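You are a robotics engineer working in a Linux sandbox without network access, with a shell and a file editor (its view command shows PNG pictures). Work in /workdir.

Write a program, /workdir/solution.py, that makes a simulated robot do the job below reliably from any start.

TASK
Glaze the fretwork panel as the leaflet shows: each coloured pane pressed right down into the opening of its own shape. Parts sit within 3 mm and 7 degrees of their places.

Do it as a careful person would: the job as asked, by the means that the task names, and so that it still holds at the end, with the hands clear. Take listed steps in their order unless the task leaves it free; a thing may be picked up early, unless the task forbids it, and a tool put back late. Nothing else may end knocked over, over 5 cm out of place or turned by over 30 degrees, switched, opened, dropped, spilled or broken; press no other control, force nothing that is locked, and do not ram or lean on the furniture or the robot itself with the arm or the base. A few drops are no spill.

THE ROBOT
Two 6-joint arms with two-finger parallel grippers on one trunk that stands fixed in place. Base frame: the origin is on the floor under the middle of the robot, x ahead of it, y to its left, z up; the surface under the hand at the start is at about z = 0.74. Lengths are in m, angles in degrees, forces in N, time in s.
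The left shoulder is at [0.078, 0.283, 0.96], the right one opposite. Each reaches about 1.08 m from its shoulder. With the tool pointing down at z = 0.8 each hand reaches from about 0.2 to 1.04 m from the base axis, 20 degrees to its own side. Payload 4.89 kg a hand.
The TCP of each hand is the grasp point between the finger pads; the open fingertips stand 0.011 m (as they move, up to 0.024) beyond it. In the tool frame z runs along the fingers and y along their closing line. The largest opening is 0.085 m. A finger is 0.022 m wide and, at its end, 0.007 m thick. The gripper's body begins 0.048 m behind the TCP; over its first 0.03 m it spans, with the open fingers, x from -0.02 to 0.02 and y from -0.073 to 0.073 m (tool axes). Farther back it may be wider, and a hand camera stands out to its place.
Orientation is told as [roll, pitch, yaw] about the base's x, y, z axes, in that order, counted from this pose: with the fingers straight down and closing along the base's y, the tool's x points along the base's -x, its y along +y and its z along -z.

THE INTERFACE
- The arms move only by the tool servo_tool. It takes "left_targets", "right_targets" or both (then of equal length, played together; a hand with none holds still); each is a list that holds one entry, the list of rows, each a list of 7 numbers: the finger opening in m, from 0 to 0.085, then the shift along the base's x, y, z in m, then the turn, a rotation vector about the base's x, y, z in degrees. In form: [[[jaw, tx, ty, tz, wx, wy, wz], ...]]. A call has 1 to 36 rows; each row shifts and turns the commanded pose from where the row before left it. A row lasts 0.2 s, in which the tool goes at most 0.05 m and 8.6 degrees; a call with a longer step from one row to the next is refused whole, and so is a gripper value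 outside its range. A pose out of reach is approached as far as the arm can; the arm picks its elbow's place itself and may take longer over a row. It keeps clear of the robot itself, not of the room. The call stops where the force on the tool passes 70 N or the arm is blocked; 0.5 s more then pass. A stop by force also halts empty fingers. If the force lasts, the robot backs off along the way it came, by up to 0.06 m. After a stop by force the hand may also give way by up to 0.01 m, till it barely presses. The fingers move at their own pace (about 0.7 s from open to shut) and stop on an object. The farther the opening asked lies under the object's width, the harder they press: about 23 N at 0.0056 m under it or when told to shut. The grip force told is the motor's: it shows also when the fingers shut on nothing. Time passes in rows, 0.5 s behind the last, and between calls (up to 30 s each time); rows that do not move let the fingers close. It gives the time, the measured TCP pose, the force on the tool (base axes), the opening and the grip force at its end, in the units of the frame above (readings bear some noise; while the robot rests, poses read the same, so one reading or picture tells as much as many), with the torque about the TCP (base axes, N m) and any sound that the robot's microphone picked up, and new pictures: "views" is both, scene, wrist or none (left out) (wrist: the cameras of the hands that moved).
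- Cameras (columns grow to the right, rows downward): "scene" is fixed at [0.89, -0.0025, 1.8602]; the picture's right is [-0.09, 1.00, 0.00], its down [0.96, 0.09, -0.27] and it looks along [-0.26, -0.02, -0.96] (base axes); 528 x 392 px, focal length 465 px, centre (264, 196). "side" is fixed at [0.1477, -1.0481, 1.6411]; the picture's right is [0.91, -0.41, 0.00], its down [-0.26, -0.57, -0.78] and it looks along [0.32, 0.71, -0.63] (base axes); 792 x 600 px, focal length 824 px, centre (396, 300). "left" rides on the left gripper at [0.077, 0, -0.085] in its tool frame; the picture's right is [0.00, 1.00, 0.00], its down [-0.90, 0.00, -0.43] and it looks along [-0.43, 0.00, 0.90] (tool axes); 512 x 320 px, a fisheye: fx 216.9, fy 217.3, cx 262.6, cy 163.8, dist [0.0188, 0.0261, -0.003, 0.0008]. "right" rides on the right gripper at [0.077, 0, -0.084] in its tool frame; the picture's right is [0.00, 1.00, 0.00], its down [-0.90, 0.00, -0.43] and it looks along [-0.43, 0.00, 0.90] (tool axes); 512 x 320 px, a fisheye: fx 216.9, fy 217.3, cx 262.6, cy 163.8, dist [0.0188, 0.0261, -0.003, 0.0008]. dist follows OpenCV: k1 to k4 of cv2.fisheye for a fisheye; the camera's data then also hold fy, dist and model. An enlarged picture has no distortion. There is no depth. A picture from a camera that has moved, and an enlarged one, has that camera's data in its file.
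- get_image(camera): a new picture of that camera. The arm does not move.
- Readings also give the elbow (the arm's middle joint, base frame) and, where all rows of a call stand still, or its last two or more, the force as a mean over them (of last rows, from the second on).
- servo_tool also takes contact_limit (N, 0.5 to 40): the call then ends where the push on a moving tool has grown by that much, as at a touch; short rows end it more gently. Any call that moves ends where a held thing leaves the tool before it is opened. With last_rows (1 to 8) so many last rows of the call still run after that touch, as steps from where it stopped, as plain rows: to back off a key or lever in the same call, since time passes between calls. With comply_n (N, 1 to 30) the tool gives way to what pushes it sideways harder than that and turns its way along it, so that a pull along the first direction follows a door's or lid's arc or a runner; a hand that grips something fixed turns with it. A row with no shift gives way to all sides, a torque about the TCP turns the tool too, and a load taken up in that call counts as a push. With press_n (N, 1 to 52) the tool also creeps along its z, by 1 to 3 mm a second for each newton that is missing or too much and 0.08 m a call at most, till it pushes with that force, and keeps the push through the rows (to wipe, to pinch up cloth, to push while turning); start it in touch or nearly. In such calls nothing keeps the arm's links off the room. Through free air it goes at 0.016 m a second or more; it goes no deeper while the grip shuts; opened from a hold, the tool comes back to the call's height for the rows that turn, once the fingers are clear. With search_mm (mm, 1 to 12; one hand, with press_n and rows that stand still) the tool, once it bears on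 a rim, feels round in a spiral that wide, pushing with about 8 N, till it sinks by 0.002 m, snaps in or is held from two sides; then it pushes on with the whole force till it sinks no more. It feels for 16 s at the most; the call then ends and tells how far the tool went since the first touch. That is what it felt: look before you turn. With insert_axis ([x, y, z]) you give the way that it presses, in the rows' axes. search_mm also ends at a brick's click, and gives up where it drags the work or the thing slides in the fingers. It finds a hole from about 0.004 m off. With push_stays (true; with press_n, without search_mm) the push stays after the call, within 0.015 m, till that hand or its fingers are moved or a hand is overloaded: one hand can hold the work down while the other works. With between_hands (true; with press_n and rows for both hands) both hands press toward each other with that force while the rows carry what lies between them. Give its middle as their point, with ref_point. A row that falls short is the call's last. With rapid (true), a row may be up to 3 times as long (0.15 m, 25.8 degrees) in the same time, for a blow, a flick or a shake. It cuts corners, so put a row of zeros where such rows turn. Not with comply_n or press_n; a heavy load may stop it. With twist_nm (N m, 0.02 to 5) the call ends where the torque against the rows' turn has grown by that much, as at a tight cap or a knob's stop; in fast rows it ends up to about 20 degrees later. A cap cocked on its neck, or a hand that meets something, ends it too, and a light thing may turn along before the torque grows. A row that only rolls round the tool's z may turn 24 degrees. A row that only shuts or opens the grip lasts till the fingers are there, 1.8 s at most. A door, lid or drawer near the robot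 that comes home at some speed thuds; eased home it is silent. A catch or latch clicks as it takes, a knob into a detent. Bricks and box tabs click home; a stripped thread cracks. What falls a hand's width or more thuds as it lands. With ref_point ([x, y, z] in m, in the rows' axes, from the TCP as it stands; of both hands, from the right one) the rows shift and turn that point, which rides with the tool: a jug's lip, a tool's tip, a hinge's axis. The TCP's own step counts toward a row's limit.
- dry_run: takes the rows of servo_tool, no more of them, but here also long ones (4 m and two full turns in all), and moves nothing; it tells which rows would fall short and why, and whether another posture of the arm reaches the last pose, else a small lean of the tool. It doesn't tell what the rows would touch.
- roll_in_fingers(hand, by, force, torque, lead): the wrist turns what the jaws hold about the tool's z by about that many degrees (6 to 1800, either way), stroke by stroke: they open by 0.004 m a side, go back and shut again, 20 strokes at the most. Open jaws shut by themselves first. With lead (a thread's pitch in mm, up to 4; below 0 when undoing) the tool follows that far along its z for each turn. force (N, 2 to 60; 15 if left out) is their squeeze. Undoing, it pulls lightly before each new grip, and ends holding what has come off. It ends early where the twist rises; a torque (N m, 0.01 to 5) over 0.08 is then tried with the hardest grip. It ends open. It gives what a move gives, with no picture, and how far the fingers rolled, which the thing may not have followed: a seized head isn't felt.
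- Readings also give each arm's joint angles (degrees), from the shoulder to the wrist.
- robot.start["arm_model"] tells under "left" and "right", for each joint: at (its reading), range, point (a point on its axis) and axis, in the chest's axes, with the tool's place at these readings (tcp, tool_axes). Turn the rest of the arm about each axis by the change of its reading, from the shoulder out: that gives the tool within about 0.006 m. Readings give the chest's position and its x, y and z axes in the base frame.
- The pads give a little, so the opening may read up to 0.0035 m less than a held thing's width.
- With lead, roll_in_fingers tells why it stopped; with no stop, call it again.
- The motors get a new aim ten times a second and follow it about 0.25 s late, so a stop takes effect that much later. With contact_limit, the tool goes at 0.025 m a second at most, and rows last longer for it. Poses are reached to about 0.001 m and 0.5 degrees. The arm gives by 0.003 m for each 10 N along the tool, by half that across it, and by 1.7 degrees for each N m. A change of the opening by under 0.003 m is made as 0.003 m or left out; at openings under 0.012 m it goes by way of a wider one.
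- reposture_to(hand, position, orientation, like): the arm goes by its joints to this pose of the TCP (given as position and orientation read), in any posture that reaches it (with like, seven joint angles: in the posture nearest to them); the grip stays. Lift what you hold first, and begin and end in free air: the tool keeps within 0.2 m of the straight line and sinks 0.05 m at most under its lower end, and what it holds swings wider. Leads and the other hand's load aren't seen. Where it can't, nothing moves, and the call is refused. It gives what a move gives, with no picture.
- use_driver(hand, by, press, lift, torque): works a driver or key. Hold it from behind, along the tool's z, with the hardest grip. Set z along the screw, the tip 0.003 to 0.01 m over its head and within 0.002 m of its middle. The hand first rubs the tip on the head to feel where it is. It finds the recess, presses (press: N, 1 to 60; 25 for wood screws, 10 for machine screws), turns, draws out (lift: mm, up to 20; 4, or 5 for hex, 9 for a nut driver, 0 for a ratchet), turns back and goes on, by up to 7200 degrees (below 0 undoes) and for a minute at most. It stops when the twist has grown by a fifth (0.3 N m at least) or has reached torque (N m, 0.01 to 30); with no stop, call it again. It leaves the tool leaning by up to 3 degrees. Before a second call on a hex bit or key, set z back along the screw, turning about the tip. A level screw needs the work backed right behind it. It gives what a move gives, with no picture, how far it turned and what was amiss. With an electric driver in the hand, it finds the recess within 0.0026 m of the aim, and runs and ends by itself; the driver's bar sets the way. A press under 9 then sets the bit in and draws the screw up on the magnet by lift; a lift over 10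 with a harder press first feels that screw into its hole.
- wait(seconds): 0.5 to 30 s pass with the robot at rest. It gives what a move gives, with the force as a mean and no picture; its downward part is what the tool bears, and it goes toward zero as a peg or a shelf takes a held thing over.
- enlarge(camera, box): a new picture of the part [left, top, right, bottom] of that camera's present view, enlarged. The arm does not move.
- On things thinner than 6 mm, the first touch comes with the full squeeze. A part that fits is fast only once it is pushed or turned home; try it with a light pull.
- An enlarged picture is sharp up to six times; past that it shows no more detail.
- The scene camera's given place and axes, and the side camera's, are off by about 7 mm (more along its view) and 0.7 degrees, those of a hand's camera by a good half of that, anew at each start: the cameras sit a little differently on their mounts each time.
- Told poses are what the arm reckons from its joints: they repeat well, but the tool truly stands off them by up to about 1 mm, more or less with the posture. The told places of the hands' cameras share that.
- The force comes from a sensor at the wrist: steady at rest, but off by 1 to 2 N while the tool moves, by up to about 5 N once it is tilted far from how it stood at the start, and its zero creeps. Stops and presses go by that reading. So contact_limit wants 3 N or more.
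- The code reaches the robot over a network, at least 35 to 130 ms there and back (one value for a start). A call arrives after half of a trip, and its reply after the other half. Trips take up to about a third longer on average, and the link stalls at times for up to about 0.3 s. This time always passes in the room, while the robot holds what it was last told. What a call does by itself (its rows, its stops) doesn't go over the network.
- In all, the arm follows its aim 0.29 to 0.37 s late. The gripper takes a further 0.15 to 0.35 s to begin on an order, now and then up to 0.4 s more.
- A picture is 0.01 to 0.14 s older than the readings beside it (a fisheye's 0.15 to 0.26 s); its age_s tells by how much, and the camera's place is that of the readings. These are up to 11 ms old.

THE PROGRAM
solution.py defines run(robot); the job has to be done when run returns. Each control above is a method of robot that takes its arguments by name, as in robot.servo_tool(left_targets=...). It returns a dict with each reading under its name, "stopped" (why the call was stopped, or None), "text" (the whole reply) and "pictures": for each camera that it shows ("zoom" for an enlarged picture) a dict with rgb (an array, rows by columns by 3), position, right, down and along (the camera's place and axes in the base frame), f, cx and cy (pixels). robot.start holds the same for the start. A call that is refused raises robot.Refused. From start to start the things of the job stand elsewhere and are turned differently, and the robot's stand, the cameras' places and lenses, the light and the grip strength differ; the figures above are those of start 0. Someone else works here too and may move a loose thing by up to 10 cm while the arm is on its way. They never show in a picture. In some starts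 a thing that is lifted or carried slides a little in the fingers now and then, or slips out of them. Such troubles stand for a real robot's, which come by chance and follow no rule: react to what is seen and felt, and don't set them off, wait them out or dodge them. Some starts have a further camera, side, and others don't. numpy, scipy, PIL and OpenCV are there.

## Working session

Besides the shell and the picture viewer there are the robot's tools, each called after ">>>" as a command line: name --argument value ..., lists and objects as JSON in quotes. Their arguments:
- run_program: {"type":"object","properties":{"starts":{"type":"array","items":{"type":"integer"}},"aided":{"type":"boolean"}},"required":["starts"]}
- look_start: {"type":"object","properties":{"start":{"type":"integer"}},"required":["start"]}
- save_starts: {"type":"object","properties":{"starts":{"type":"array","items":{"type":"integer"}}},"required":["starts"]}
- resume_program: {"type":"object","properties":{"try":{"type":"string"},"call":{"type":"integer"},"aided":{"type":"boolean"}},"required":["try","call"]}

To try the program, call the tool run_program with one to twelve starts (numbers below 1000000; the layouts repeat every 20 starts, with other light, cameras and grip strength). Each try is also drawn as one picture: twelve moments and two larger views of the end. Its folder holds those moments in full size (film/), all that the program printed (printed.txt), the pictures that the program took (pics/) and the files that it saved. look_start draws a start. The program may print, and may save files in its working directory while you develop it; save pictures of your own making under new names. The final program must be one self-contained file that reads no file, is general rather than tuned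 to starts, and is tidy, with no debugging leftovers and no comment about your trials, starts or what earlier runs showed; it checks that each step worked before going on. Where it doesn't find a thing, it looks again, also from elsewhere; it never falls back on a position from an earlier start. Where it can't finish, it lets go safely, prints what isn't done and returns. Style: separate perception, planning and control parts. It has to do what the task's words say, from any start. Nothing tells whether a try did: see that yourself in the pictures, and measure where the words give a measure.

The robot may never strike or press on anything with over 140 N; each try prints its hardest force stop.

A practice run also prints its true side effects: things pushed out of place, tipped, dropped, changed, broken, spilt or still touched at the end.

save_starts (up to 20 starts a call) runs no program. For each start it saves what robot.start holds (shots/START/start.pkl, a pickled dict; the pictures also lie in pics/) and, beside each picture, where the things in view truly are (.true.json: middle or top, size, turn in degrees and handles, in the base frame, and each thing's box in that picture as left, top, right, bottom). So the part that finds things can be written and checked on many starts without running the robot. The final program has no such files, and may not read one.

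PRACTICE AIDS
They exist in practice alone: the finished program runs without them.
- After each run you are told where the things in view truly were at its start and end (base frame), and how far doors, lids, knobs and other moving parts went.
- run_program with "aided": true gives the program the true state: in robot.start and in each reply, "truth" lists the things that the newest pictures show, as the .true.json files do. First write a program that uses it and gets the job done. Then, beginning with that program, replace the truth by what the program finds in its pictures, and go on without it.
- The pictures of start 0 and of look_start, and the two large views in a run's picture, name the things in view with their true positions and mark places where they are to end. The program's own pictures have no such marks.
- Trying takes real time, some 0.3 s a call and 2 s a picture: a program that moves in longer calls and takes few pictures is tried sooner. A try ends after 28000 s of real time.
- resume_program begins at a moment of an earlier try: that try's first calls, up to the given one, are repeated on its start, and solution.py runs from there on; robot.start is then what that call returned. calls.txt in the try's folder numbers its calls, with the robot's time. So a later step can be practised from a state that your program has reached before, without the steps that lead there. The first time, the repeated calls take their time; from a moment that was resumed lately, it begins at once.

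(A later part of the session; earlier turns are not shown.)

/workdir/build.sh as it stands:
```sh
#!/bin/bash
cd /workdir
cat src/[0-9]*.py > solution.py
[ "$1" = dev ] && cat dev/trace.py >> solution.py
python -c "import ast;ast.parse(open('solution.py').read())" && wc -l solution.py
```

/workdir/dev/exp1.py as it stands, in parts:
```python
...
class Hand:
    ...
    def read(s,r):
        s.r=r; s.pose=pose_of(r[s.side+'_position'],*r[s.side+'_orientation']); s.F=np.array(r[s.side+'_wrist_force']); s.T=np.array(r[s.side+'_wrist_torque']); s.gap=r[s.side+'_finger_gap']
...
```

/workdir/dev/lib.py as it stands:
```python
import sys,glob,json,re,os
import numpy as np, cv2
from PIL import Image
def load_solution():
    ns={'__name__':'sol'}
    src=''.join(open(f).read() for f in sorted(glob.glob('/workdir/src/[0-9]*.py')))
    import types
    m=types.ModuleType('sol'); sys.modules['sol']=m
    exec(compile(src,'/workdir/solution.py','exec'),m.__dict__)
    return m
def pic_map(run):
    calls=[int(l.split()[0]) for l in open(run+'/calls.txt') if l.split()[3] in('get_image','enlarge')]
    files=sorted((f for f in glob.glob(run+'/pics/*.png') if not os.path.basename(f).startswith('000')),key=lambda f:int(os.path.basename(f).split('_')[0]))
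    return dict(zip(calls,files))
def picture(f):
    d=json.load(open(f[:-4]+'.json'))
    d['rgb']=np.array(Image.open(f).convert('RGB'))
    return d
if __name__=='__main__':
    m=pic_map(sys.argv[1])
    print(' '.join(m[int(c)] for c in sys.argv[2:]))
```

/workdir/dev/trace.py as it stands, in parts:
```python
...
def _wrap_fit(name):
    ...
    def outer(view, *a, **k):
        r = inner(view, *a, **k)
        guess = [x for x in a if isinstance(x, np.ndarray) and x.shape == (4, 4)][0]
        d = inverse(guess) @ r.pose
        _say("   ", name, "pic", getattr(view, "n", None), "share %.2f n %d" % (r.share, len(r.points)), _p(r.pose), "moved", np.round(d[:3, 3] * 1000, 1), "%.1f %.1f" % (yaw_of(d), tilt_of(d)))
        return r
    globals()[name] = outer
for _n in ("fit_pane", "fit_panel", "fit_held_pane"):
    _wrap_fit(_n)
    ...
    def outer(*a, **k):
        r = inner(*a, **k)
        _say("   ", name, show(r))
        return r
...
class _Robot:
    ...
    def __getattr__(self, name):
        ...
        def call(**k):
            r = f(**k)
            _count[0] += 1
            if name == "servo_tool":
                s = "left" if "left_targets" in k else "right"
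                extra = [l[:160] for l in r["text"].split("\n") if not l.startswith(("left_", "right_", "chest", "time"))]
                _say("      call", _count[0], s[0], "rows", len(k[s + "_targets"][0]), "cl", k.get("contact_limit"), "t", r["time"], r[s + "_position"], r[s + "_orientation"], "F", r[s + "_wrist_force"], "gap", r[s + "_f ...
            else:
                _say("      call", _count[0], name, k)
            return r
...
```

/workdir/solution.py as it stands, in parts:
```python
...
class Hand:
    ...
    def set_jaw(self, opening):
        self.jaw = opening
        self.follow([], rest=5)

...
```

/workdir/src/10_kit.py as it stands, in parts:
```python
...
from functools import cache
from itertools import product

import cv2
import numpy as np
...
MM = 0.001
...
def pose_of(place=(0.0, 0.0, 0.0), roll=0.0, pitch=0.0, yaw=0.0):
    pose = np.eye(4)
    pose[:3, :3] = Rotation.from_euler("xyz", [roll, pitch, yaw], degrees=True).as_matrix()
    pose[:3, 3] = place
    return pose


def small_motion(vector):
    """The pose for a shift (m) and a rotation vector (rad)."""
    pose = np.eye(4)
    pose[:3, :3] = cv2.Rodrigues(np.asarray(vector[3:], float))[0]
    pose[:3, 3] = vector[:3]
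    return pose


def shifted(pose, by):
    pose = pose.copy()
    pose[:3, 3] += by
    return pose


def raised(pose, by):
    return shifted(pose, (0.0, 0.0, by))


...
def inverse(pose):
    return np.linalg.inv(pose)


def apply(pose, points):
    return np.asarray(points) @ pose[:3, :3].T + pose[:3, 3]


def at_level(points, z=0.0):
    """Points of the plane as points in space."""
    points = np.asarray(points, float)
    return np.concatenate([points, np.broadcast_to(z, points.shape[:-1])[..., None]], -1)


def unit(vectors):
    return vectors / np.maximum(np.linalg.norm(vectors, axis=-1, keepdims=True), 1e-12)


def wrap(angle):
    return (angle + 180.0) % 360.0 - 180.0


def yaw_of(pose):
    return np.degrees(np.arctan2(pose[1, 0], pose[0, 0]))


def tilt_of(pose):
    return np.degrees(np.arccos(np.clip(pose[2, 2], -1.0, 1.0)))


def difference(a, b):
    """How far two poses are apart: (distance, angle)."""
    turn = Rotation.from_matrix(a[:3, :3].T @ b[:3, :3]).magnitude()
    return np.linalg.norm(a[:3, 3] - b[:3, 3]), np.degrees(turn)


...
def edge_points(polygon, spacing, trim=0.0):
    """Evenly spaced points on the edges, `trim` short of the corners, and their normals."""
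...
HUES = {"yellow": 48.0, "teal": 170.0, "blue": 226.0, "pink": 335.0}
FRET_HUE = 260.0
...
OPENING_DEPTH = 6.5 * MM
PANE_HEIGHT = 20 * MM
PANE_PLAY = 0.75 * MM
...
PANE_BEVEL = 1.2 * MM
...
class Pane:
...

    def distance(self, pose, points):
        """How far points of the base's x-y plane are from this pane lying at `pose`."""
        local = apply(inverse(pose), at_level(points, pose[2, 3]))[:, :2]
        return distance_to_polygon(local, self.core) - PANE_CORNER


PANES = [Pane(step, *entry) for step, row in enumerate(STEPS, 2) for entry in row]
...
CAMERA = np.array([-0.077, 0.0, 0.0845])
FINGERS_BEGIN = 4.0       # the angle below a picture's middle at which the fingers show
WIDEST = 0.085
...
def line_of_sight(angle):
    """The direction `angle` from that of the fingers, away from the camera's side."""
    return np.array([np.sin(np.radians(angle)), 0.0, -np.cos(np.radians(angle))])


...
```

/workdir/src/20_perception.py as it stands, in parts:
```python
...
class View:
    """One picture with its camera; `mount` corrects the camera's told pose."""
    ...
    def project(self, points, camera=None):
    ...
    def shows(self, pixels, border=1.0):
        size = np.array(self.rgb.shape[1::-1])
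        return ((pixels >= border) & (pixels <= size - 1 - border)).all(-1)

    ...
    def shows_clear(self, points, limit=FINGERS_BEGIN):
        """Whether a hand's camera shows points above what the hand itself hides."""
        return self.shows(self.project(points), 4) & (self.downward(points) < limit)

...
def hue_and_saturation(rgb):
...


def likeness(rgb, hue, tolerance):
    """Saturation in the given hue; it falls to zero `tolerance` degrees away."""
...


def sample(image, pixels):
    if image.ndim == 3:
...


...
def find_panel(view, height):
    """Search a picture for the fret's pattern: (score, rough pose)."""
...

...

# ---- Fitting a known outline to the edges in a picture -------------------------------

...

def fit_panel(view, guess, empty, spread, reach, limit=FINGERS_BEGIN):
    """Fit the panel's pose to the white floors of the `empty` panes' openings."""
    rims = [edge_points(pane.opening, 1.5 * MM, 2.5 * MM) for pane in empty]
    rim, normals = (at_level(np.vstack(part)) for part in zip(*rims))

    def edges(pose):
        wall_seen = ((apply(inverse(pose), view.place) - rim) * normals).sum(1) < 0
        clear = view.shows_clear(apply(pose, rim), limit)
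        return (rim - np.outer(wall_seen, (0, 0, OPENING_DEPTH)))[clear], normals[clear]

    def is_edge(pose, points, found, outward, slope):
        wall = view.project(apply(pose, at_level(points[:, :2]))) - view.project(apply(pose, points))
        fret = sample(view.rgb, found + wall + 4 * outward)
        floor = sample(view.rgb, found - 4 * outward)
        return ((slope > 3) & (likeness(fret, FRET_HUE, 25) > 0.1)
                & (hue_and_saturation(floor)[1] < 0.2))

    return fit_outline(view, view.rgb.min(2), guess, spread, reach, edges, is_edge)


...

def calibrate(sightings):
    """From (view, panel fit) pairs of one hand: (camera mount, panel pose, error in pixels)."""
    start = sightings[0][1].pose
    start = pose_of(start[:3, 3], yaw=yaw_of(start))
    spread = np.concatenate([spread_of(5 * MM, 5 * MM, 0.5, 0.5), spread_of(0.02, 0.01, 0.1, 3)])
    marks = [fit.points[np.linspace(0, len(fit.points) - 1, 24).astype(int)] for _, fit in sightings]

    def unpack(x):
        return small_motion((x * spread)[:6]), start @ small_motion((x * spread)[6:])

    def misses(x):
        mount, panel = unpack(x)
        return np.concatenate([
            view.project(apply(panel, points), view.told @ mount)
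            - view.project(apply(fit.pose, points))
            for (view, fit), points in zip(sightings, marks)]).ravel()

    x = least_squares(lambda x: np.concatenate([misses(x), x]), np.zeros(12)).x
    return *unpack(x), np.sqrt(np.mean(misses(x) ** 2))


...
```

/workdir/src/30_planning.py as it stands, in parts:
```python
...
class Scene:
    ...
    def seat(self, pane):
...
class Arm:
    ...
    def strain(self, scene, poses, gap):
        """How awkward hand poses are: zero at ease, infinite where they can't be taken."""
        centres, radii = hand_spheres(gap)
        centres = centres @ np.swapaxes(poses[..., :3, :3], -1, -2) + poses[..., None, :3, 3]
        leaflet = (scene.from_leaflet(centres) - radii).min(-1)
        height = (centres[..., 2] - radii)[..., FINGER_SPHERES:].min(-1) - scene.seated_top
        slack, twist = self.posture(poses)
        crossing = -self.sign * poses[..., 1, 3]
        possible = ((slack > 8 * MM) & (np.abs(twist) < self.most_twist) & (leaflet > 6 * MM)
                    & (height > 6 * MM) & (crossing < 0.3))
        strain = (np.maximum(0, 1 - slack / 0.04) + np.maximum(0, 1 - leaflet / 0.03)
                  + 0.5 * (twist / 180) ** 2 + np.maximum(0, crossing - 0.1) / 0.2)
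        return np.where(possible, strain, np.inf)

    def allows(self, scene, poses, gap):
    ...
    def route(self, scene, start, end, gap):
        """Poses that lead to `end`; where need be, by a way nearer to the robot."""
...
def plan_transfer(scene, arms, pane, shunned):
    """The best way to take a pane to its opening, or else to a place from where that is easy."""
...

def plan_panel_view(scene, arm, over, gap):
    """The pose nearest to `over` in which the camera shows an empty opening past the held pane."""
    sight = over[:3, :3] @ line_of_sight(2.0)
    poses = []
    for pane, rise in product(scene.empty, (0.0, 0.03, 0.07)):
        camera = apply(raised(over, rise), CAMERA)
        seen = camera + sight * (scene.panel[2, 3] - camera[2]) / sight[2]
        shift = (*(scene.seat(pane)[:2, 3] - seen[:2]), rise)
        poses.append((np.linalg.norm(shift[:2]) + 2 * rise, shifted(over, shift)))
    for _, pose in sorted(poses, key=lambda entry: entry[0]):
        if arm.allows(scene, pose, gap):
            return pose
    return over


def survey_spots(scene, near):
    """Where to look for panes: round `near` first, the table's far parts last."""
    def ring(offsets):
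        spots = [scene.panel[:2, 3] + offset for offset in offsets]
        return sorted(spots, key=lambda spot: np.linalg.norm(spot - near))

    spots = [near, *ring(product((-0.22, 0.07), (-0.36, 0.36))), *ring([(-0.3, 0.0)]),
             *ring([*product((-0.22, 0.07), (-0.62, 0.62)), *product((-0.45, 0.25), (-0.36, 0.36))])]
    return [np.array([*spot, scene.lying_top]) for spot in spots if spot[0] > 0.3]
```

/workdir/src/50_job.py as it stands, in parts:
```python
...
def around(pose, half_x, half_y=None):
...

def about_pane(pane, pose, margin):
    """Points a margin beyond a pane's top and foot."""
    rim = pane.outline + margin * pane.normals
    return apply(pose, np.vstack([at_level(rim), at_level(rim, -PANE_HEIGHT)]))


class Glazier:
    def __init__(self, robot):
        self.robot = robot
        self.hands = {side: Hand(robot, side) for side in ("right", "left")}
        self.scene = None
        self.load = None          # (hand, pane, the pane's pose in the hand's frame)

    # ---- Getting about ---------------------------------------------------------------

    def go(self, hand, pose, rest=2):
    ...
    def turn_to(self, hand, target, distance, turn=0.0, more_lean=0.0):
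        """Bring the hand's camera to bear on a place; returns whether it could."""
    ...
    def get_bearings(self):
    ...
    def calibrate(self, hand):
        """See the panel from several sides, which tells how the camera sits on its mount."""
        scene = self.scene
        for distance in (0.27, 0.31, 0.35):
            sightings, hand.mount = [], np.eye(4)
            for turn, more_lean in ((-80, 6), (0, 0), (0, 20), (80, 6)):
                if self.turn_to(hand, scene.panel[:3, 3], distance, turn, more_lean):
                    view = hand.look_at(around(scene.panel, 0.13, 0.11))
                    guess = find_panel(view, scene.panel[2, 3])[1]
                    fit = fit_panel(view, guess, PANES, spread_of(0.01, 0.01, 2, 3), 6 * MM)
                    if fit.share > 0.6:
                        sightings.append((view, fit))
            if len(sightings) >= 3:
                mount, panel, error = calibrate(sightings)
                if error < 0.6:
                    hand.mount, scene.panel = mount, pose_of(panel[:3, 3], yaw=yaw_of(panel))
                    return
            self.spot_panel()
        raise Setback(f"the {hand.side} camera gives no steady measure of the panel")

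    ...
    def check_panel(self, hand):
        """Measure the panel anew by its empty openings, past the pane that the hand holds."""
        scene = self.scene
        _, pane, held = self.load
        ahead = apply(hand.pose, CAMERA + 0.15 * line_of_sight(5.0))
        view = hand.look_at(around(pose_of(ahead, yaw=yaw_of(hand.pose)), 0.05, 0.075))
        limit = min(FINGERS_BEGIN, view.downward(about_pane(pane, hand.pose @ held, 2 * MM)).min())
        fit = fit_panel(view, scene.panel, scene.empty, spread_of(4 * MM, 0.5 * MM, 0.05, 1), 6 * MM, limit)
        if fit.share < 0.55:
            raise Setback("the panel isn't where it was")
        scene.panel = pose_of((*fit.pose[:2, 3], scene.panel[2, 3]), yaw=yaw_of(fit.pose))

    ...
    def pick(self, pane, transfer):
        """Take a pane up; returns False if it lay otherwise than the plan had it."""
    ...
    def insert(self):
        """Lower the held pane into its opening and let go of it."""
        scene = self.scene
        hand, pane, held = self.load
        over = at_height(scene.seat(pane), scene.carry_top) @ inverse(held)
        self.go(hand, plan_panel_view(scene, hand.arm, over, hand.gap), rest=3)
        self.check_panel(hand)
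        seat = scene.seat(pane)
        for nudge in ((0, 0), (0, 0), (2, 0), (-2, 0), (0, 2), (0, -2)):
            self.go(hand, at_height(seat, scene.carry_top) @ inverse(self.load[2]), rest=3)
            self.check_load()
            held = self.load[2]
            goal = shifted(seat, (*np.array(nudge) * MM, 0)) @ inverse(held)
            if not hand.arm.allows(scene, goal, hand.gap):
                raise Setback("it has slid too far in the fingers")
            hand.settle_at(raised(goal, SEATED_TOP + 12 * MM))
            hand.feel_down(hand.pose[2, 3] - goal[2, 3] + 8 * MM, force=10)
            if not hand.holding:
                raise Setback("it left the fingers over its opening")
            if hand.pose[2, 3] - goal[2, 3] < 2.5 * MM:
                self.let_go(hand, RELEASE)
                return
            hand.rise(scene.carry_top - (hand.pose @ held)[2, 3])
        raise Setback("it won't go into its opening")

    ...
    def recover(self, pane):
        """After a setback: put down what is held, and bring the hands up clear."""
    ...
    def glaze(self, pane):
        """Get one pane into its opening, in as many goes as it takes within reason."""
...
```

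View /tmp/a.png

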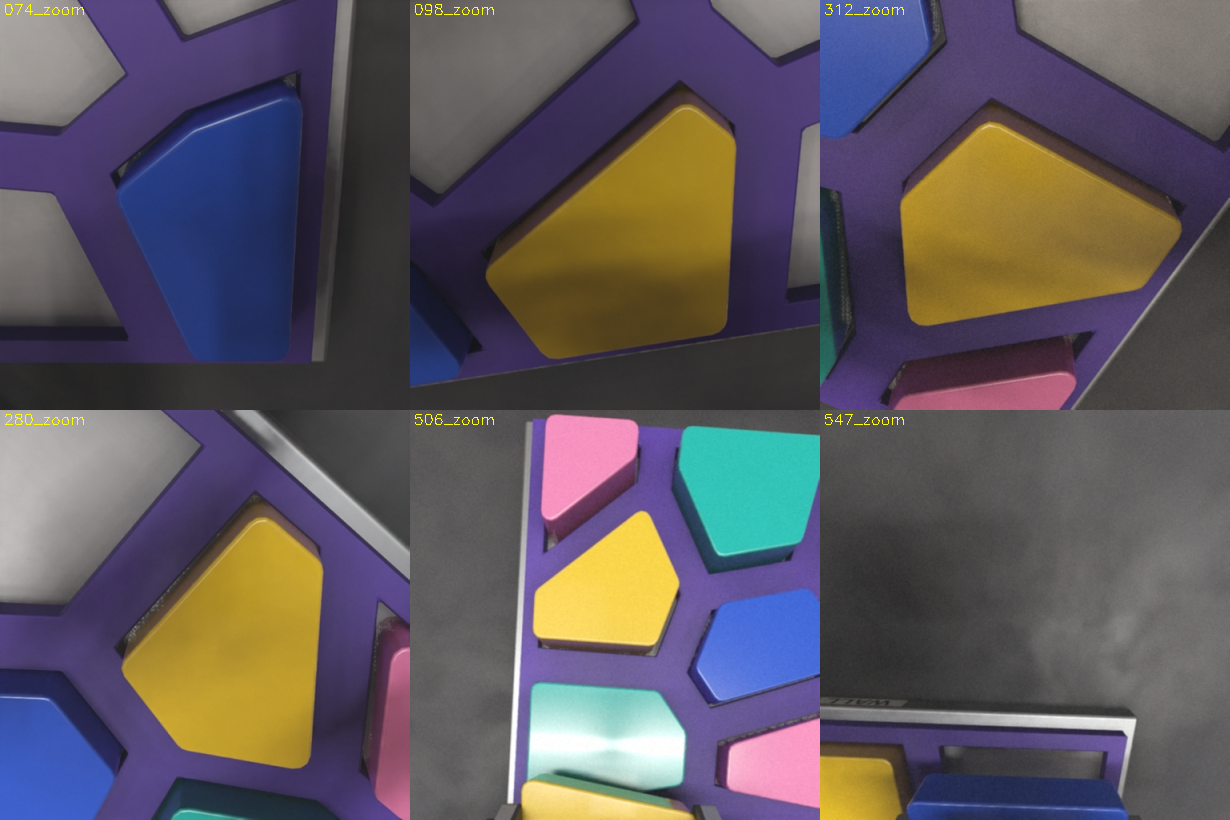

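```bash
cd /workdir; for r in 0 6; do grep "calibrate \[" runs/009_start$r/trace.txt; grep " cl 30 " runs/009_start$r/trace.txt | sed 's/ \(left\|right\) joints allow.*//' | cut -c7-120; done; grep -B4 "left the tool" runs/009_start*/trace.txt | grep "call" | sed 's/ \(left\|right\) joints allow.*//'| cut -c14-160; nproc; python - <<'E'
import json,glob
for i in range(20):
    d=json.load(open(glob.glob(f'/workdir/shots/{i}/pics/*scene.true.json')[0]))
    if i==0: print(str(d)[:900])
E
```

```text
    calibrate [ 1.  -0.5 -0.3] (0.7447 -0.0421 0.7635 y-91.0 t0.0) 0.12
    calibrate [-2.5 -0.1  6.5] (0.7457 -0.0435 0.7649 y-90.9 t0.0) 0.12
call 54 r rows 16 cl 30 t 109.2 [0.832, -0.145, 0.8001] [0.0, -0.1, -90.6] F [-1.0, -0.2, 3.0] gap 0.0
call 74 r rows 16 cl 30 t 145.0 [0.827, -0.062, 0.8] [0.2, 0.0, -11.0] F [-1.5, 0.1, 4.0] gap 0.0
call 163 l rows 16 cl 30 t 327.0 [0.8321, 0.0049, 0.8013] [-0.2, 0.0, 27.9] F [-1.2, -0.3, 2.9] gap 0.0
call 185 r rows 16 cl 30 t 376.7 [0.8406, 0.0768, 0.8019] [0.2, 11.8, 176.0] F [-2.4, -1.0, 3.6] gap 0.0
call 206 l rows 16 cl 30 t 421.1 [0.7792, -0.1651, 0.8034] [-0.4, 12.5, 110.1] F [-0.9, 0.9, 1.8] gap 0.0
call 226 l rows 16 cl 30 t 457.6 [0.7771, -0.0871, 0.8013] [-0.2, 0.0, 39.5] F [-0.1, 0.1, 3.1] gap 0.0
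call 246 l rows 16 cl 30 t 492.9 [0.7681, -0.0065, 0.8013] [-0.1, -0.1, 10.4] F [-0.1, 0.5, 3.3] gap 0.0
call 266 l rows 16 cl 30 t 528.0 [0.7871, 0.0594, 0.8012] [0.1, 0.0, 28.1] F [1.4, 0.0, 3.3] gap 0.0
call 359 r rows 16 cl 30 t 703.8 [0.7129, -0.1554, 0.8002] [-0.6, -0.2, 66.8] F [-0.2, -0.5, 3.1] gap 0.0
call 379 r rows 16 cl 30 t 739.9 [0.7172, -0.0981, 0.7998] [-0.1, 0.1, -68.4] F [-1.0, -0.3, 4.3] gap 0.0
call 400 l rows 16 cl 30 t 783.9 [0.7183, -0.0291, 0.801] [0.1, -0.1, -4.1] F [0.1, 0.1, 2.8] gap 0.0
call 433 r rows 16 cl 30 t 845.5 [0.7213, 0.064, 0.8] [0.0, 0.0, -0.6] F [-1.3, -0.9, 4.2] gap 0.0
call 454 l rows 16 cl 30 t 887.2 [0.6531, -0.1635, 0.8011] [0.0, 0.0, -19.8] F [-0.6, 0.4, 3.3] gap 0.0
call 476 r rows 16 cl 30 t 928.6 [0.6585, -0.0981, 0.8001] [-0.1, 0.1, -18.8] F [-0.4, -0.7, 3.9] gap 0.0
call 496 r rows 16 cl 30 t 966.9 [0.6607, -0.0205, 0.7999] [0.5, 0.2, 179.7] F [-1.2, -0.7, 4.5] gap 0.0
call 516 r rows 16 cl 30 t 1006.8 [0.661, 0.0581, 0.8] [-0.3, -0.2, 1.4] F [-0.7, -1.1, 4.2] gap 0.0
    calibrate [ 3.2 -2.3  5. ] (0.8566 -0.0036 0.7624 y-92.1 t0.0) 0.15
    calibrate [-1.6 -2.7 -7.1] (0.8549 -0.0044 0.7624 y-91.8 t0.0) 0.15
call 54 r rows 16 cl 30 t 113.4 [0.9417, -0.1073, 0.8019] [0.2, 22.1, -92.0] F [-0.5, 0.6, 3.3] gap 0.0
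call 75 l rows 16 cl 30 t 155.8 [0.9338, -0.0198, 0.8012] [-0.4, 33.0, 119.3] F [-3.3, 0.0, 3.5] gap 0.0
call 95 l rows 16 cl 30 t 196.3 [0.9409, 0.0428, 0.8013] [-0.1, -23.2, -11.7] F [-0.4, 0.0, 3.0] gap 0.0
call 137 l rows 16 cl 30 t 291.8 [0.952, 0.11, 0.8007] [0.0, 11.7, 129.0] F [-2.2, -0.4, 4.1] gap 0.0
call 158 l rows 16 cl 30 t 336.9 [0.8786, -0.1226, 0.8007] [-0.3, 35.2, 176.0] F [-1.2, 0.6, 4.0] gap 0.0
call 196 l rows 16 cl 30 t 408.8 [0.885, -0.0489, 0.8015] [-1.8, 21.2, 119.2] F [-2.2, 0.0, 3.9] gap 0.0
call 216 l rows 16 cl 30 t 445.6 [0.8771, 0.033, 0.7992] [0.0, -0.1, 9.5] F [-0.4, -0.1, 3.1] gap 0.0
call 236 l rows 16 cl 30 t 481.6 [0.8974, 0.0987, 0.7991] [0.2, -0.1, -50.7] F [-1.3, 0.0, 3.4] gap 0.0
call 325 r rows 16 cl 30 t 660.4 [0.8242, -0.1163, 0.7995] [-0.6, 0.0, 66.3] F [-0.8, 1.0, 3.2] gap 0.0
call 345 r rows 16 cl 30 t 696.5 [0.8278, -0.0577, 0.7995] [-0.2, -0.2, 4.8] F [-0.6, 1.1, 3.9] gap 0.0
call 366 l rows 16 cl 30 t 738.4 [0.8268, 0.01, 0.7993] [0.9, -1.7, -3.3] F [-0.3, 0.2, 3.7] gap 0.0
call 387 r rows 16 cl 30 t 780.5 [0.8381, 0.1046, 0.801] [-0.2, -11.8, 36.6] F [-1.4, 0.8, 3.7] gap 0.0
call 408 l rows 16 cl 30 t 823.4 [0.7601, -0.122, 0.7991] [0.3, -0.1, -20.1] F [0.7, 0.4, 2.5] gap 0.0
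call 441 r rows 16 cl 30 t 884.9 [0.7691, -0.0577, 0.7996] [-0.3, 1.1, 88.0] F [-1.7, 0.8, 3.3] gap 0.0
call 481 l rows 16 cl 30 t 976.5 [0.7719, 0.018, 0.799] [0.2, -0.1, -1.2] F [0.0, 0.3, 3.4] gap 0.0
call 520 l rows 16 cl 30 t 1056.0 [0.7725, 0.0967, 0.7991] [0.1, 0.2, -0.4] F [-0.2, 0.2, 3.1] gap 0.0
t0/trace.txt-      call 333 r rows 5 cl None t 656.0 [0.5832, -0.485, 0.8008] [0.0, -0.1, -36.4] F [-0.6, -0.3, 0.3] gap 0.07
t0/trace.txt-      call 334 r rows 9 cl 5 t 658.5 [0.5836, -0.4843, 0.7704] [0.0, -0.1, -36.4] F [-0.7, -0.3, 0.9] gap 0.07
t0/trace.txt-      call 335 r rows 5 cl None t 660.8 [0.5836, -0.4843, 0.7706] [0.0, 0.0, -36.4] F [-0.8, 0.1, 0.7] gap 0.0536
t0/trace.txt:      call 336 r rows 4 cl None t 662.2 [0.5832, -0.484, 0.8205] [0.0, 0.0, -36.4] F [-1.0, -0.1, 0.6] gap 0.0428
t0/trace.txt-      call 408 r rows 9 cl 5 t 799.3 [0.6937, -0.353, 0.7647] [0.1, 0.0, 44.4] F [-0.1, -1.1, 0.7] gap 0.0848
t0/trace.txt-      call 409 r rows 5 cl None t 801.4 [0.6937, -0.353, 0.7649] [0.1, 0.0, 44.4] F [-0.4, -0.5, 0.8] gap 0.0748
t0/trace.txt-      call 410 r rows 4 cl None t 802.9 [0.6936, -0.353, 0.8145] [0.2, 0.0, 44.4] F [-0.3, -0.4, -0.5] gap 0.0748
t0/trace.txt:      call 411 r rows 15 cl None t 804.6 [0.7038, -0.1787, 0.8142] [-0.2, -0.1, 41.7] F [-0.3, -1.3, -0.3] gap 0.0407
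t6/trace.txt-      call 416 r rows 9 cl 5 t 839.4 [0.6973, -0.2815, 0.7714] [0.1, 0.1, 60.0] F [-1.2, 0.9, 0.0] gap 0.056
t6/trace.txt-      call 417 r rows 5 cl None t 841.7 [0.6975, -0.2814, 0.7716] [-0.1, -0.2, 60.0] F [-0.9, 0.8, 0.2] gap 0.0391
t6/trace.txt-      call 418 r rows 4 cl None t 843.3 [0.697, -0.2812, 0.8196] [-0.1, -0.2, 60.0] F [-0.9, 1.3, -0.3] gap 0.0391
t6/trace.txt:      call 419 r rows 11 cl None t 845.0 [0.7388, -0.1149, 0.8201] [0.0, -0.1, 75.9] F [-1.3, 0.9, 0.2] gap 0.0
2
{'time_s': 0.0, 'things': [{'name': 'fretwork panel', 'centre': [0.745, -0.043, 0.752], 'size': [0.302, 0.242, 0.024], 'yaw': -91.0, 'tilt': 0, 'foot_top_z': [0.74, 0.764], 'box': [181, 201, 322, 320]}, {'name': 'blue pane', 'centre': [0.726, -0.262, 0.75], 'size': [0.072, 0.046, 0.02], 'yaw': -144.0, 'tilt': 0, 'foot_top_z': [0.74, 0.76], 'box': [148, 223, 179, 256]}, {'name': 'yellow pane', 'centre': [0.803, -0.374, 0.75], 'size': [0.06, 0.047, 0.02], 'yaw': 90.0, 'tilt': 0, 'foot_top_z': [0.74, 0.76], 'box': [97, 256, 126, 279]}, {'name': 'teal pane', 'centre': [0.527, -0.315, 0.75], 'size': [0.064, 0.04, 0.02], 'yaw': -52.0, 'tilt': 0, 'foot_top_z': [0.74, 0.76], 'box': [144, 148, 170, 174]}, {'name': 'pink pane', 'centre': [0.667, 0.321, 0.75], 'size': [0.035, 0.034, 0.02], 'yaw': -77.0, 'tilt': 0, 'foot_top_z': [0.74, 0.76], 'box': [399, 235, 416, 251]}, {'name': 'teal pane', 'cent
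```

```bash
cd /workdir; cp -r src /workdir/dev/src_v1; python - <<'E'
import re
s=open('src/20_perception.py').read()
a=s.index('# ---- Fitting a known outline'); b=s.index('def calibrate(')
new='''# ---- Fitting a known outline to the edges in pictures --------------------------------

@dataclass
class Cue:
    """Edges of a model, across which an image made from a view falls off outwards."""
    view: View
    image: np.ndarray
    edges: Callable         # for a pose: the edge points that are seen, and their normals
    least_fall: float = 0.015
    vet: Callable = None    # a further test of the edges that were found


@dataclass
class Fit:
    pose: np.ndarray
    points: np.ndarray      # the model's edge points that the pictures bear out
    share: float            # their share of the edge points within the pictures


def falling_edges(image, pixels, outward, reach):
    """Where the image falls most steeply along each normal: (offset, fall), in pixels."""
    steps = np.arange(-np.ceil(reach) - 3, np.ceil(reach) + 3.1, 0.5)
    line = pixels[:, None] + steps[:, None] * outward[:, None]
    side = outward[:, None, ::-1] * (1, -1)
    profile = sum(sample(image, line + k * side) for k in (-1.5, 0, 1.5)) / 3
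    fall = -2 * gaussian_filter1d(profile, 2.0, axis=1, order=1)
    best = fall[:, 5:-5].argmax(1) + 5
    before, peak, after = (fall[np.arange(len(best)), best + k] for k in (-1, 0, 1))
    between = np.clip(0.5 * (before - after) / np.minimum(before - 2 * peak + after, -1e-9), -1, 1)
    return steps[best] + 0.5 * between, np.where((peak >= before) & (peak >= after), peak, 0.0)


class Edges:
    """The edges of a cue as they are found within `reach` of where a pose puts them."""

    def __init__(self, cue, pose, reach):
        self.view = view = cue.view
        points, normals = cue.edges(pose)
        within = view.shows(view.project(apply(pose, points)), 4)
        self.points, normals = points[within], normals[within]
        if not within.any():
            return
        pixels, along, across = (view.project(apply(pose, self.points + MM * step))
                                 for step in (0, np.cross((0, 0, 1), normals), normals))
        outward = unit((along - pixels)[:, ::-1] * (1, -1))
        self.outward = outward * np.sign((outward * (across - pixels)).sum(1))[:, None]
        self.pixel_size = MM / np.median(np.linalg.norm(along - pixels, axis=1))
        offset, fall = falling_edges(cue.image, pixels, self.outward, reach / self.pixel_size)
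        self.found = pixels + offset[:, None] * self.outward
        self.good = fall > cue.least_fall
        if cue.vet:
            self.good &= cue.vet(pose, self)

    def misses(self, pose):
        moved = self.view.project(apply(pose, self.points))
        return ((moved - self.found) * self.outward).sum(1) * self.pixel_size

    def borne_out(self, pose):
        return self.good & (np.abs(self.misses(pose)) < max(0.4 * MM, 0.8 * self.pixel_size))


def fit_outline(cues, guess, spread, reach):
    """Move `guess` till the model's edges lie on those of the pictures.

    `spread` is how far each of the six coordinates is expected to be off, and `reach` how
    far an edge is sought at first.
    """
    motion, pose = np.zeros(6), guess
    for reach in np.geomspace(reach, 1 * MM, 2 + int(np.log2(reach / MM))):
        found = [Edges(cue, pose, reach) for cue in cues]
        found = [edges for edges in found if len(edges.points)]
        if sum(len(edges.points) for edges in found) < 30:
            return Fit(guess, np.zeros((0, 3)), 0.0)

        def cost(motion):
            pose = guess @ small_motion(motion * spread)
            miss = np.concatenate([edges.misses(pose)[edges.good] for edges in found]) / (reach / 5)
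            capped = np.sign(miss) * np.sqrt(np.log1p(miss ** 2)) * reach / 5
            return np.concatenate([capped / (0.4 * MM), motion])

        motion = least_squares(cost, motion, max_nfev=15).x
        pose = guess @ small_motion(motion * spread)
    good = np.concatenate([edges.borne_out(pose) for edges in found])
    return Fit(pose, np.vstack([edges.points for edges in found])[good], good.mean())


def spread_of(sideways, up, tilt, turn):
    return np.array([sideways, sideways, up, *np.radians([tilt, tilt, turn])])


def tint(view, colour, hue=None):
    return likeness(view.rgb, hue or HUES[colour], 28 if colour == "blue" else 45)


def glow(view, tinted):
    """An image in which a pane's lit face stands out, also where glare washes its colour out."""
    return (tinted * view.rgb.max(2) + 0.6 * view.rgb.min(2)) / 255


def openings_cue(view, panes, limit):
    """The white floors of the panes' empty openings, in the panel's frame."""
    rims = [edge_points(pane.opening, 1.5 * MM, 2.5 * MM) for pane in panes]
    rim, normals = (at_level(np.vstack(part)) for part in zip(*rims))

    def edges(pose):
        wall_seen = ((apply(inverse(pose), view.place) - rim) * normals).sum(1) < 0
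        clear = view.shows_clear(apply(pose, rim), limit)
        return (rim - np.outer(wall_seen, (0, 0, OPENING_DEPTH)))[clear], normals[clear]

    def vet(pose, edges):
        top, foot = (view.project(apply(pose, at_level(edges.points[:, :2], z)))
                     for z in (0.0, edges.points[:, 2]))
        fret = sample(view.rgb, edges.found + top - foot + 4 * edges.outward)
        floor = sample(view.rgb, edges.found - 4 * edges.outward)
        return (likeness(fret, FRET_HUE, 25) > 0.1) & (hue_and_saturation(floor)[1] < 0.2)

    return Cue(view, view.rgb.min(2), edges, 3.0, vet)


def seated_cue(view, panes, limit):
    """The tops of seated panes of one colour, in the panel's frame."""
    rim = np.vstack([apply(pane.seat, at_level(pane.outline[::3], -PANE_BEVEL)) for pane in panes])
    normals = at_level(np.vstack([pane.normals[::3] for pane in panes]))

    def edges(pose):
        clear = view.shows_clear(apply(pose, rim), limit)
        return rim[clear], normals[clear]

    return Cue(view, glow(view, tint(view, panes[0].colour)), edges, slack=PANE_PLAY)


def fit_panel(view, guess, seated, spread, reach, limit=FINGERS_BEGIN):
    """Fit the panel's pose to its empty openings and the panes that are seated in the others."""
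    empty = [pane for pane in PANES if pane not in seated]
    groups = [[pane for pane in seated if pane.colour == colour] for colour in HUES]
    cues = [seated_cue(view, group, limit) for group in groups if group]
    if empty:
        cues.append(openings_cue(view, empty, limit))
    return fit_outline(cues, guess, spread, reach)


def pane_tint(view, pane, pose):
    """How much each pixel is of the hue that the pane has in this picture."""
    inner = at_level(np.vstack([0.8 * pane.outline, 0.4 * pane.outline]))
    hue, saturation = hue_and_saturation(sample(view.rgb, view.project(apply(pose, inner))))
    off = wrap(hue - HUES[pane.colour])
    clear = (np.abs(off) < 25) & (saturation > 0.15)
    return tint(view, pane.colour, HUES[pane.colour] + (np.median(off[clear]) if clear.sum() > 10 else 0))


def outline_cue(view, pane, image, whole):
    """A pane's whole outline, or else only that of the face that it turns to the camera."""
    normals = at_level(pane.normals)

    def edges(pose):
        eye = apply(inverse(pose), view.place)
        near, far = -PANE_BEVEL, -PANE_HEIGHT
        if eye[2] < -PANE_HEIGHT / 2:
            near, far = PANE_BEVEL - PANE_HEIGHT, 0.0
        side_seen = ((eye[:2] - pane.outline) * pane.normals).sum(1) > 0
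        return at_level(pane.outline, np.where(whole & side_seen, far, near)), normals

    return Cue(view, image, edges)


def fit_pane(view, pane, guess, spread, reach, on_table=False):
    """Fit a pane's pose to its whole outline."""
    image = pane_tint(view, pane, guess)
    if on_table:    # where glare washes the colour out, the pane is brighter than the table
        image = image + 0.6 * view.rgb.min(2) / 255
    return fit_outline([outline_cue(view, pane, image, True)], guess, spread, reach)


def fit_face(view, pane, guess, spread, reach):
    """Fit a pane's pose to its upper face; on the panel its sides mirror what is round them."""
    image = glow(view, pane_tint(view, pane, guess))
    return fit_outline([outline_cue(view, pane, image, False)], guess, spread, reach)


def fit_held_pane(view, pane, guess, hand, tips):
    """Fit a held pane, which may have slid along the pads or swung round their closing line."""
    steady = fit_pane(view, pane, guess, spread_of(3 * MM, 0.4 * MM, 0.2, 3), 5 * MM)
    loose = spread_of(5 * MM, 5 * MM, 8, 4)
    slid = fit_pane(view, pane, steady.pose, loose, 4 * MM)
    if slid.share < 0.75:
        pivot = hand @ pose_of((0, 0, 5 * MM - tips))
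        for x, z, pitch in product((-8 * MM, 0, 8 * MM), (0, -6 * MM), (-24, -12, 0, 12, 24)):
            start = pivot @ pose_of((x, 0, z), pitch=pitch) @ inverse(pivot) @ guess
            slid = max(slid, fit_pane(view, pane, start, loose, 7 * MM), key=lambda fit: fit.share)
    change = inverse(steady.pose) @ slid.pose
    has_slid = abs(change[2, 3]) > 2.5 * MM or tilt_of(change) > 4 or slid.share > steady.share + 0.15
    return slid if has_slid and slid.share > steady.share else steady


def is_seated(view, pane, seat):
    fit = fit_face(view, pane, seat, spread_of(2 * MM, 0.3 * MM, 0.1, 3), 4 * MM)
    distance, angle = difference(fit.pose, seat)
    return fit.share > 0.5 and distance < 3 * MM and angle < 5


'''
new=new.replace('''    vet: Callable = None    # a further test of the edges that were found
''','''    vet: Callable = None    # a further test of the edges that were found
    slack: float = 0.0      # how far the true edges may lie off the model's
''').replace('''        self.good = fall > cue.least_fall
''','''        self.tolerance = max(0.4 * MM, 0.8 * self.pixel_size) + cue.slack
        self.good = fall > cue.least_fall
''').replace("< max(0.4 * MM, 0.8 * self.pixel_size))","< self.tolerance)")
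open('src/20_perception.py','w').write(s[:a]+new+s[b:])
s=open('src/10_kit.py').read()
s=s.replace("from itertools import product\n","from itertools import product\nfrom typing import Callable\n")
open('src/10_kit.py','w').write(s)
E
cat > dev/t.py <<'E'
import sys; sys.path.insert(0,'/workdir/dev')
from lib import *
S=load_solution(); globals().update(vars(S))
for run in ('runs/009_start0','runs/009_start6'):
    m=pic_map(run)
    lines=open(run+'/trace.txt').read().split('\n')
    zs=[c for c in m if 'zoom' in m[c]]
    mounts={}
    for side,cs in (('right',zs[:4]),('left',zs[4:8])):
        sg=[]
        for c in cs:
            v=View(picture(m[c])); g=find_panel(v,0.763)[1]
            sg.append((v,fit_panel(v,g,[],spread_of(0.01,0.01,2,3),6*MM)))
        mounts[side],panel,err=calibrate(sg)
    panel=pose_of((*panel[:2,3],0.763),yaw=yaw_of(panel))
    seated=[];state=None
    for i,l in enumerate(lines):
        if l.startswith('  glaze'): pane=PANES[int(l.split('#')[1])]; seated=PANES[:PANES.index(pane)]
        if l.startswith('  ') and not l.startswith('   '): state=l.split()[0]
        if 'enlarge' in l:
            c=int(l.split()[1]); side='left' if 'left' in l else 'right'
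            v=View(picture(m[c]),mounts[side])
            if state=='press':
                f=fit_face(v,pane,panel@pane.seat,spread_of(2*MM,0.3*MM,0.1,3),4*MM)
                d=difference(f.pose,panel@pane.seat)
                print('   seat',c,pane.name,'%.2f %.1f %.1f'%(f.share,d[0]*1000,d[1]))
            elif state=='insert' and 'fit_panel' in lines[i+1]:
                f=fit_panel(v,shifted(panel,(0.002,-0.002,0)),seated,spread_of(4*MM,0.5*MM,0.05,1),6*MM,-2)
                print('panel',c,len(seated),'%.2f'%f.share,len(f.points),np.round((f.pose-panel)[:3,3]*1000,1),'%.1f'%(yaw_of(f.pose)-yaw_of(panel)),'| old',lines[i+1][23:40],'at seat',np.round(((f.pose-panel)@pane.seat)[:2,3]*1000,1))
E
python dev/t.py
```

```text
panel 45 0 0.97 344 [-1.   0.6  0.2] -0.1 | old share 0.98 n 332  at seat [-1.2  0.4]
   seat 57 blue pane of step 2 0.88 0.4 0.1
panel 65 1 0.98 472 [-1.   1.4  0.3] -0.1 | old share 1.00 n 441  at seat [-1.1  1.2]
   seat 77 yellow pane of step 2 1.00 1.9 0.1
panel 154 2 0.99 384 [ 0.5 -0.4  1.6] -0.0 | old share 0.85 n 343  at seat [ 0.5 -0.4]
   seat 166 teal pane of step 2 1.00 2.0 0.1
panel 176 3 0.94 211 [-0.6  0.6  0.3] 0.0 | old share 0.96 n 230  at seat [-0.6  0.6]
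   seat 188 pink pane of step 2 0.87 1.2 0.2
panel 197 4 0.95 317 [-0.2 -0.3  1.6] -0.0 | old share 0.92 n 271  at seat [-0.3 -0.3]
   seat 209 teal pane of step 3 0.78 0.5 0.1
panel 217 5 0.95 286 [-0.7 -0.   1.6] 0.0 | old share 1.00 n 269  at seat [-0.7 -0. ]
   seat 229 pink pane of step 3 1.00 0.6 0.3
panel 237 6 1.00 409 [ 0.2 -0.4  1.4] 0.0 | old share 1.00 n 409  at seat [ 0.1 -0.4]
   seat 249 blue pane of step 3 0.88 1.4 0.1
panel 257 7 0.95 296 [ 0.5 -0.2  1.4] -0.1 | old share 1.00 n 282  at seat [ 0.6 -0.2]
   seat 269 yellow pane of step 3 1.00 1.0 0.3
panel 349 8 1.00 218 [-1.4  1.5  0.3] -0.1 | old share 1.00 n 204  at seat [-1.7  1.5]
   seat 362 yellow pane of step 4 1.00 2.0 0.2
panel 370 9 0.97 416 [-0.8  0.9  0.4] -0.1 | old share 0.97 n 322  at seat [-0.9  1. ]
   seat 382 blue pane of step 4 0.83 1.3 0.2
panel 391 10 0.99 344 [0.2 0.2 1.3] 0.0 | old share 0.99 n 342  at seat [0.2 0.1]
   seat 403 pink pane of step 4 1.00 0.5 0.1
panel 424 11 1.00 282 [-0.6  1.3  0.2] -0.1 | old share 1.00 n 266  at seat [-0.4  1.3]
   seat 436 teal pane of step 4 1.00 1.5 0.1
panel 445 12 0.97 183 [-0.6  0.2  1.6] 0.0 | old share 0.99 n 145  at seat [-0.6  0.2]
   seat 457 pink pane of step 5 1.00 0.6 0.2
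panel 466 13 0.99 266 [-1.2  1.4  0.6] 0.0 | old share 1.00 n 179  at seat [-1.2  1.3]
   seat 479 teal pane of step 5 1.00 1.4 0.3
panel 487 14 1.00 279 [-1.   2.3  0.2] 0.3 | old share 1.00 n 198  at seat [-1.1  1.8]
   seat 499 yellow pane of step 5 1.00 2.4 0.1
panel 507 15 0.98 201 [-0.6  1.6  0.7] -0.1 | old share 1.00 n 139  at seat [-0.4  1.7]
   seat 519 blue pane of step 5 0.77 2.1 0.1
panel 45 0 0.98 488 [ 1.9  1.5 -0.5] -0.3 | old share 0.98 n 484  at seat [1.3 1. ]
   seat 57 blue pane of step 2 0.94 1.6 0.4
panel 66 1 0.98 585 [ 0.3 -0.  -0.7] -0.0 | old share 0.98 n 501  at seat [ 0.3 -0.1]
   seat 78 yellow pane of step 2 1.00 1.8 0.0
panel 86 2 0.98 421 [ 0.2 -0.1 -0.8] 0.0 | old share 0.99 n 366  at seat [ 0.2 -0. ]
   seat 98 teal pane of step 2 0.99 1.2 0.1
panel 128 3 1.00 276 [ 0.6 -0.1 -0.4] -0.0 | old share 1.00 n 237  at seat [ 0.6 -0.1]
   seat 140 pink pane of step 2 0.90 1.6 0.2
panel 149 4 0.99 492 [-0.1 -0.1 -1.1] -0.1 | old share 0.99 n 373  at seat [-0.2 -0.1]
   seat 161 teal pane of step 3 0.69 1.8 0.0
panel 170 5 0.96 530 [ 0.3 -0.2 -0.6] -0.0 | old share 1.00 n 419  at seat [ 0.3 -0.2]
   seat 199 pink pane of step 3 0.99 1.6 1.1
panel 207 6 1.00 412 [-0.1  0.2 -0.7] 0.0 | old share 1.00 n 444  at seat [-0.1  0.2]
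   seat 219 blue pane of step 3 0.71 0.8 0.2
panel 227 7 0.98 408 [ 0.3  0.1 -1.1] 0.0 | old share 0.99 n 368  at seat [0.2 0.2]
   seat 239 yellow pane of step 3 1.00 1.8 0.1
panel 316 8 0.99 215 [ 1.9  0.3 -0.4] -0.3 | old share 0.99 n 213  at seat [1.3 0.5]
   seat 328 yellow pane of step 4 0.99 2.4 0.1
panel 336 9 1.00 348 [ 1.6  0.8 -0.7] -0.3 | old share 0.99 n 361  at seat [1.3 0.9]
   seat 348 blue pane of step 4 0.96 1.6 0.6
panel 357 10 1.00 371 [ 0.1  0.2 -0.7] 0.0 | old share 1.00 n 372  at seat [0.1 0.2]
   seat 369 pink pane of step 4 1.00 1.1 0.7
panel 378 11 0.90 225 [ 1.   0.6 -0.8] -0.3 | old share 0.91 n 218  at seat [1.6 0.7]
   seat 390 teal pane of step 4 1.00 2.7 0.1
panel 399 12 1.00 331 [-0.   0.1 -0.5] 0.0 | old share 1.00 n 287  at seat [0.  0.1]
   seat 411 pink pane of step 5 0.86 1.0 0.2
panel 432 13 0.88 204 [ 1.5  0.3 -0.3] -0.2 | old share 1.00 n 117  at seat [1.3 0.6]
   seat 444 teal pane of step 5 0.98 2.9 0.2
panel 454 14 0.99 249 [ 1.3  1.7 -0.3] -0.7 | old share 0.05 n 6 (0 at seat [1.6 2.7]
panel 472 14 0.99 288 [ 0.3  0.2 -0.5] 0.0 | old share 0.99 n 198  at seat [0.3 0.1]
   seat 484 yellow pane of step 5 1.00 1.4 0.3
panel 493 15 0.00 0 [ 2. -2.  0.] 0.0 | old share 0.49 n 27 ( at seat [ 2. -2.]
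panel 511 15 0.99 212 [ 0.2 -0.1 -0.2] -0.1 | old share 0.99 n 137  at seat [0.4 0. ]
   seat 523 blue pane of step 5 0.88 0.9 0.3
```

```bash
cd /workdir; python - <<'E'
s=open('src/10_kit.py').read()
s=s.replace('''    def distance(self, pose, points):''','''    def body(self, pose, margin=0.0):
        """Points round the top and the foot of this pane lying at `pose`, a margin beyond them."""
        rim = (self.outline + margin * self.normals)[::3]
        return apply(pose, np.vstack([at_level(rim), at_level(rim, -PANE_HEIGHT)]))

    def distance(self, pose, points):''')
s=s.replace('''def apply(pose, points):
    return np.asarray(points) @ pose[:3, :3].T + pose[:3, 3]
''','''def apply(pose, points):
    """Points moved by a pose; with a stack of poses, a list of points moved by each."""
    place = pose[:3, 3] if pose.ndim == 2 else pose[..., None, :3, 3]
    return np.asarray(points) @ np.swapaxes(pose[..., :3, :3], -1, -2) + place
''')
open('src/10_kit.py','w').write(s)
s=open('src/30_planning.py').read()
s=s.replace("centres = centres @ np.swapaxes(poses[..., :3, :3], -1, -2) + poses[..., None, :3, 3]","centres = apply(poses, centres)")
a=s.index('def plan_panel_view'); b=s.index('def survey_spots')
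s=s[:a]+'''def plan_panel_view(scene, arm, pane, over, gap):
    """A pose like `over` in which the camera shows, past the held pane, its opening or one near it."""
    options = []
    for other, rise, angle in product(PANES, (0.0, 0.03, 0.07), (2.0, 9.0)):
        camera, sight = apply(raised(over, rise), CAMERA), over[:3, :3] @ line_of_sight(angle)
        seen = camera + sight * (scene.panel[2, 3] - camera[2]) / sight[2]
        shift = scene.seat(other)[:2, 3] - seen[:2]
        cost = (np.linalg.norm(shift) + 2 * rise + 0.003 * angle + 0.05 * (other in scene.seated)
                + 0.5 * difference(other.seat, pane.seat)[0])
        options.append((cost, shifted(over, (*shift, rise))))
    options.sort(key=lambda option: option[0])
    return next((pose for _, pose in options if arm.allows(scene, pose, gap)), over)


'''+s[b:]
open('src/30_planning.py','w').write(s)
s=open('src/50_job.py').read()
a=s.index('def about_pane'); b=s.index('class Glazier')
s=s[:a]+s[b:]
import re
s=re.sub(r'about_pane\(pane, ([^,]+), ([^)]+)\)',r'pane.body(\1, \2)',s)
s=s.replace("fit_panel(view, guess, PANES,","fit_panel(view, guess, [],").replace("scene.panel, scene.empty, spread","scene.panel, scene.seated, spread").replace("plan_panel_view(scene, hand.arm, over","plan_panel_view(scene, hand.arm, pane, over")
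open('src/50_job.py','w').write(s)
s=open('dev/trace.py').read()
s=s.replace('''extra = [l[:160] for l in r["text"].split("\\n") if not l.startswith(("left_", "right_", "chest", "time"))]''','''extra = [l[:110] for l in r["text"].split("\\n") if not l.startswith(("left_", "right_", "chest", "time")) and "joints allow" not in l]''')
s=s.replace('''"pic", getattr(view, "n", None), ''','').replace('("fit_pane", "fit_panel", "fit_held_pane")','("fit_face", "fit_panel", "fit_held_pane")')
open('dev/trace.py','w').write(s)
E
grep -n "body(" src/50_job.py
cat > dev/exp_drop.py <<'E'

import pickle
def run(robot):
    robot = _Robot(robot)
    g = Glazier(robot)
    g.get_bearings()
    scene = g.scene
    rng = np.random.default_rng(int(abs(scene.panel[0, 3]) * 1e4) % 1000)
    n = int(rng.choice([4, 6, 8]))
    for pane in PANES[:n]:
        g.glaze(pane)
    arms = [h.arm for h in g.hands.values()]
    for k, pane in enumerate(PANES[n:]):
        try:
            t = plan_transfer(scene, arms, pane, [])
            if t is None or not g.pick(pane, t):
                continue
            hand, _, held = g.load
            for _ in range(50):
                mode = rng.choice(3, p=[0.4, 0.35, 0.25])
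                if mode == 0:
                    spot = apply(scene.panel, np.array([rng.uniform(-0.14, 0.14), rng.uniform(-0.1, 0.11), 0]))
                elif mode == 1:
                    spot = apply(scene.panel, np.array([rng.choice([-1, 1]) * rng.uniform(0.145, 0.17), rng.uniform(-0.1, 0.11), 0]))
                elif scene.loose:
                    spot = list(scene.loose.values())[-1][:3, 3] + rng.uniform(-0.03, 0.03, 3)
                else:
                    continue
                now = hand.pose @ held
                goal = pose_of((*spot[:2], now[2, 3]), yaw=yaw_of(now) + rng.uniform(-30, 30)) @ inverse(held)
                if hand.arm.allows(scene, goal, hand.gap) and hand.arm.route(scene, hand.pose, goal, hand.gap):
                    break
            g.go(hand, goal, rest=1)
            hand.set_jaw(min(WIDEST, hand.gap + 0.012))
            g.load = None
            hand.rise(0.05)
            target = np.array([*spot[:2], scene.table + 0.03])
            pics = []
            for turn, lean in ((0, 0), (-80, 24), (0, 30), (80, 24)):
                if g.turn_to(hand, target, 0.26, turn, lean):
                    pixels = hand.lens.project(around(pose_of(target), 0.08), hand.pose @ hand.camera_in_hand)
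                    box = [int(v) for v in (*np.maximum(pixels.min(0), 0), *pixels.max(0))]
                    r = robot.enlarge(camera=hand.side, box=box)
                    pics.append(r["pictures"]["zoom"])
            known = {PANES.index(p): T for p, T in {**scene.loose, **{p: scene.seat(p) for p in scene.seated}}.items()}
            pickle.dump(dict(pics=pics, truth=r.get("truth"), mount=hand.mount, known=known, panel=scene.panel, pane=PANES.index(pane), target=target), open(f"drop{k}.pkl", "wb"))
        except Setback as e:
            print(pane.name, e)
            g.recover(pane)
            scene.loose.pop(pane, None)
E
./build.sh dev; cat dev/exp_drop.py >> solution.py
```

```text
131:        limit = min(FINGERS_BEGIN, view.downward(pane.body(hand.pose @ held, 2 * MM)).min())
141:        view = hand.look_at(pane.body(guess, 12 * MM))
155:        view = hand.look_at(pane.body(expected, 15 * MM))
232:        view = hand.look_at(pane.body(seat, 15 * MM))
1452 solution.py
```

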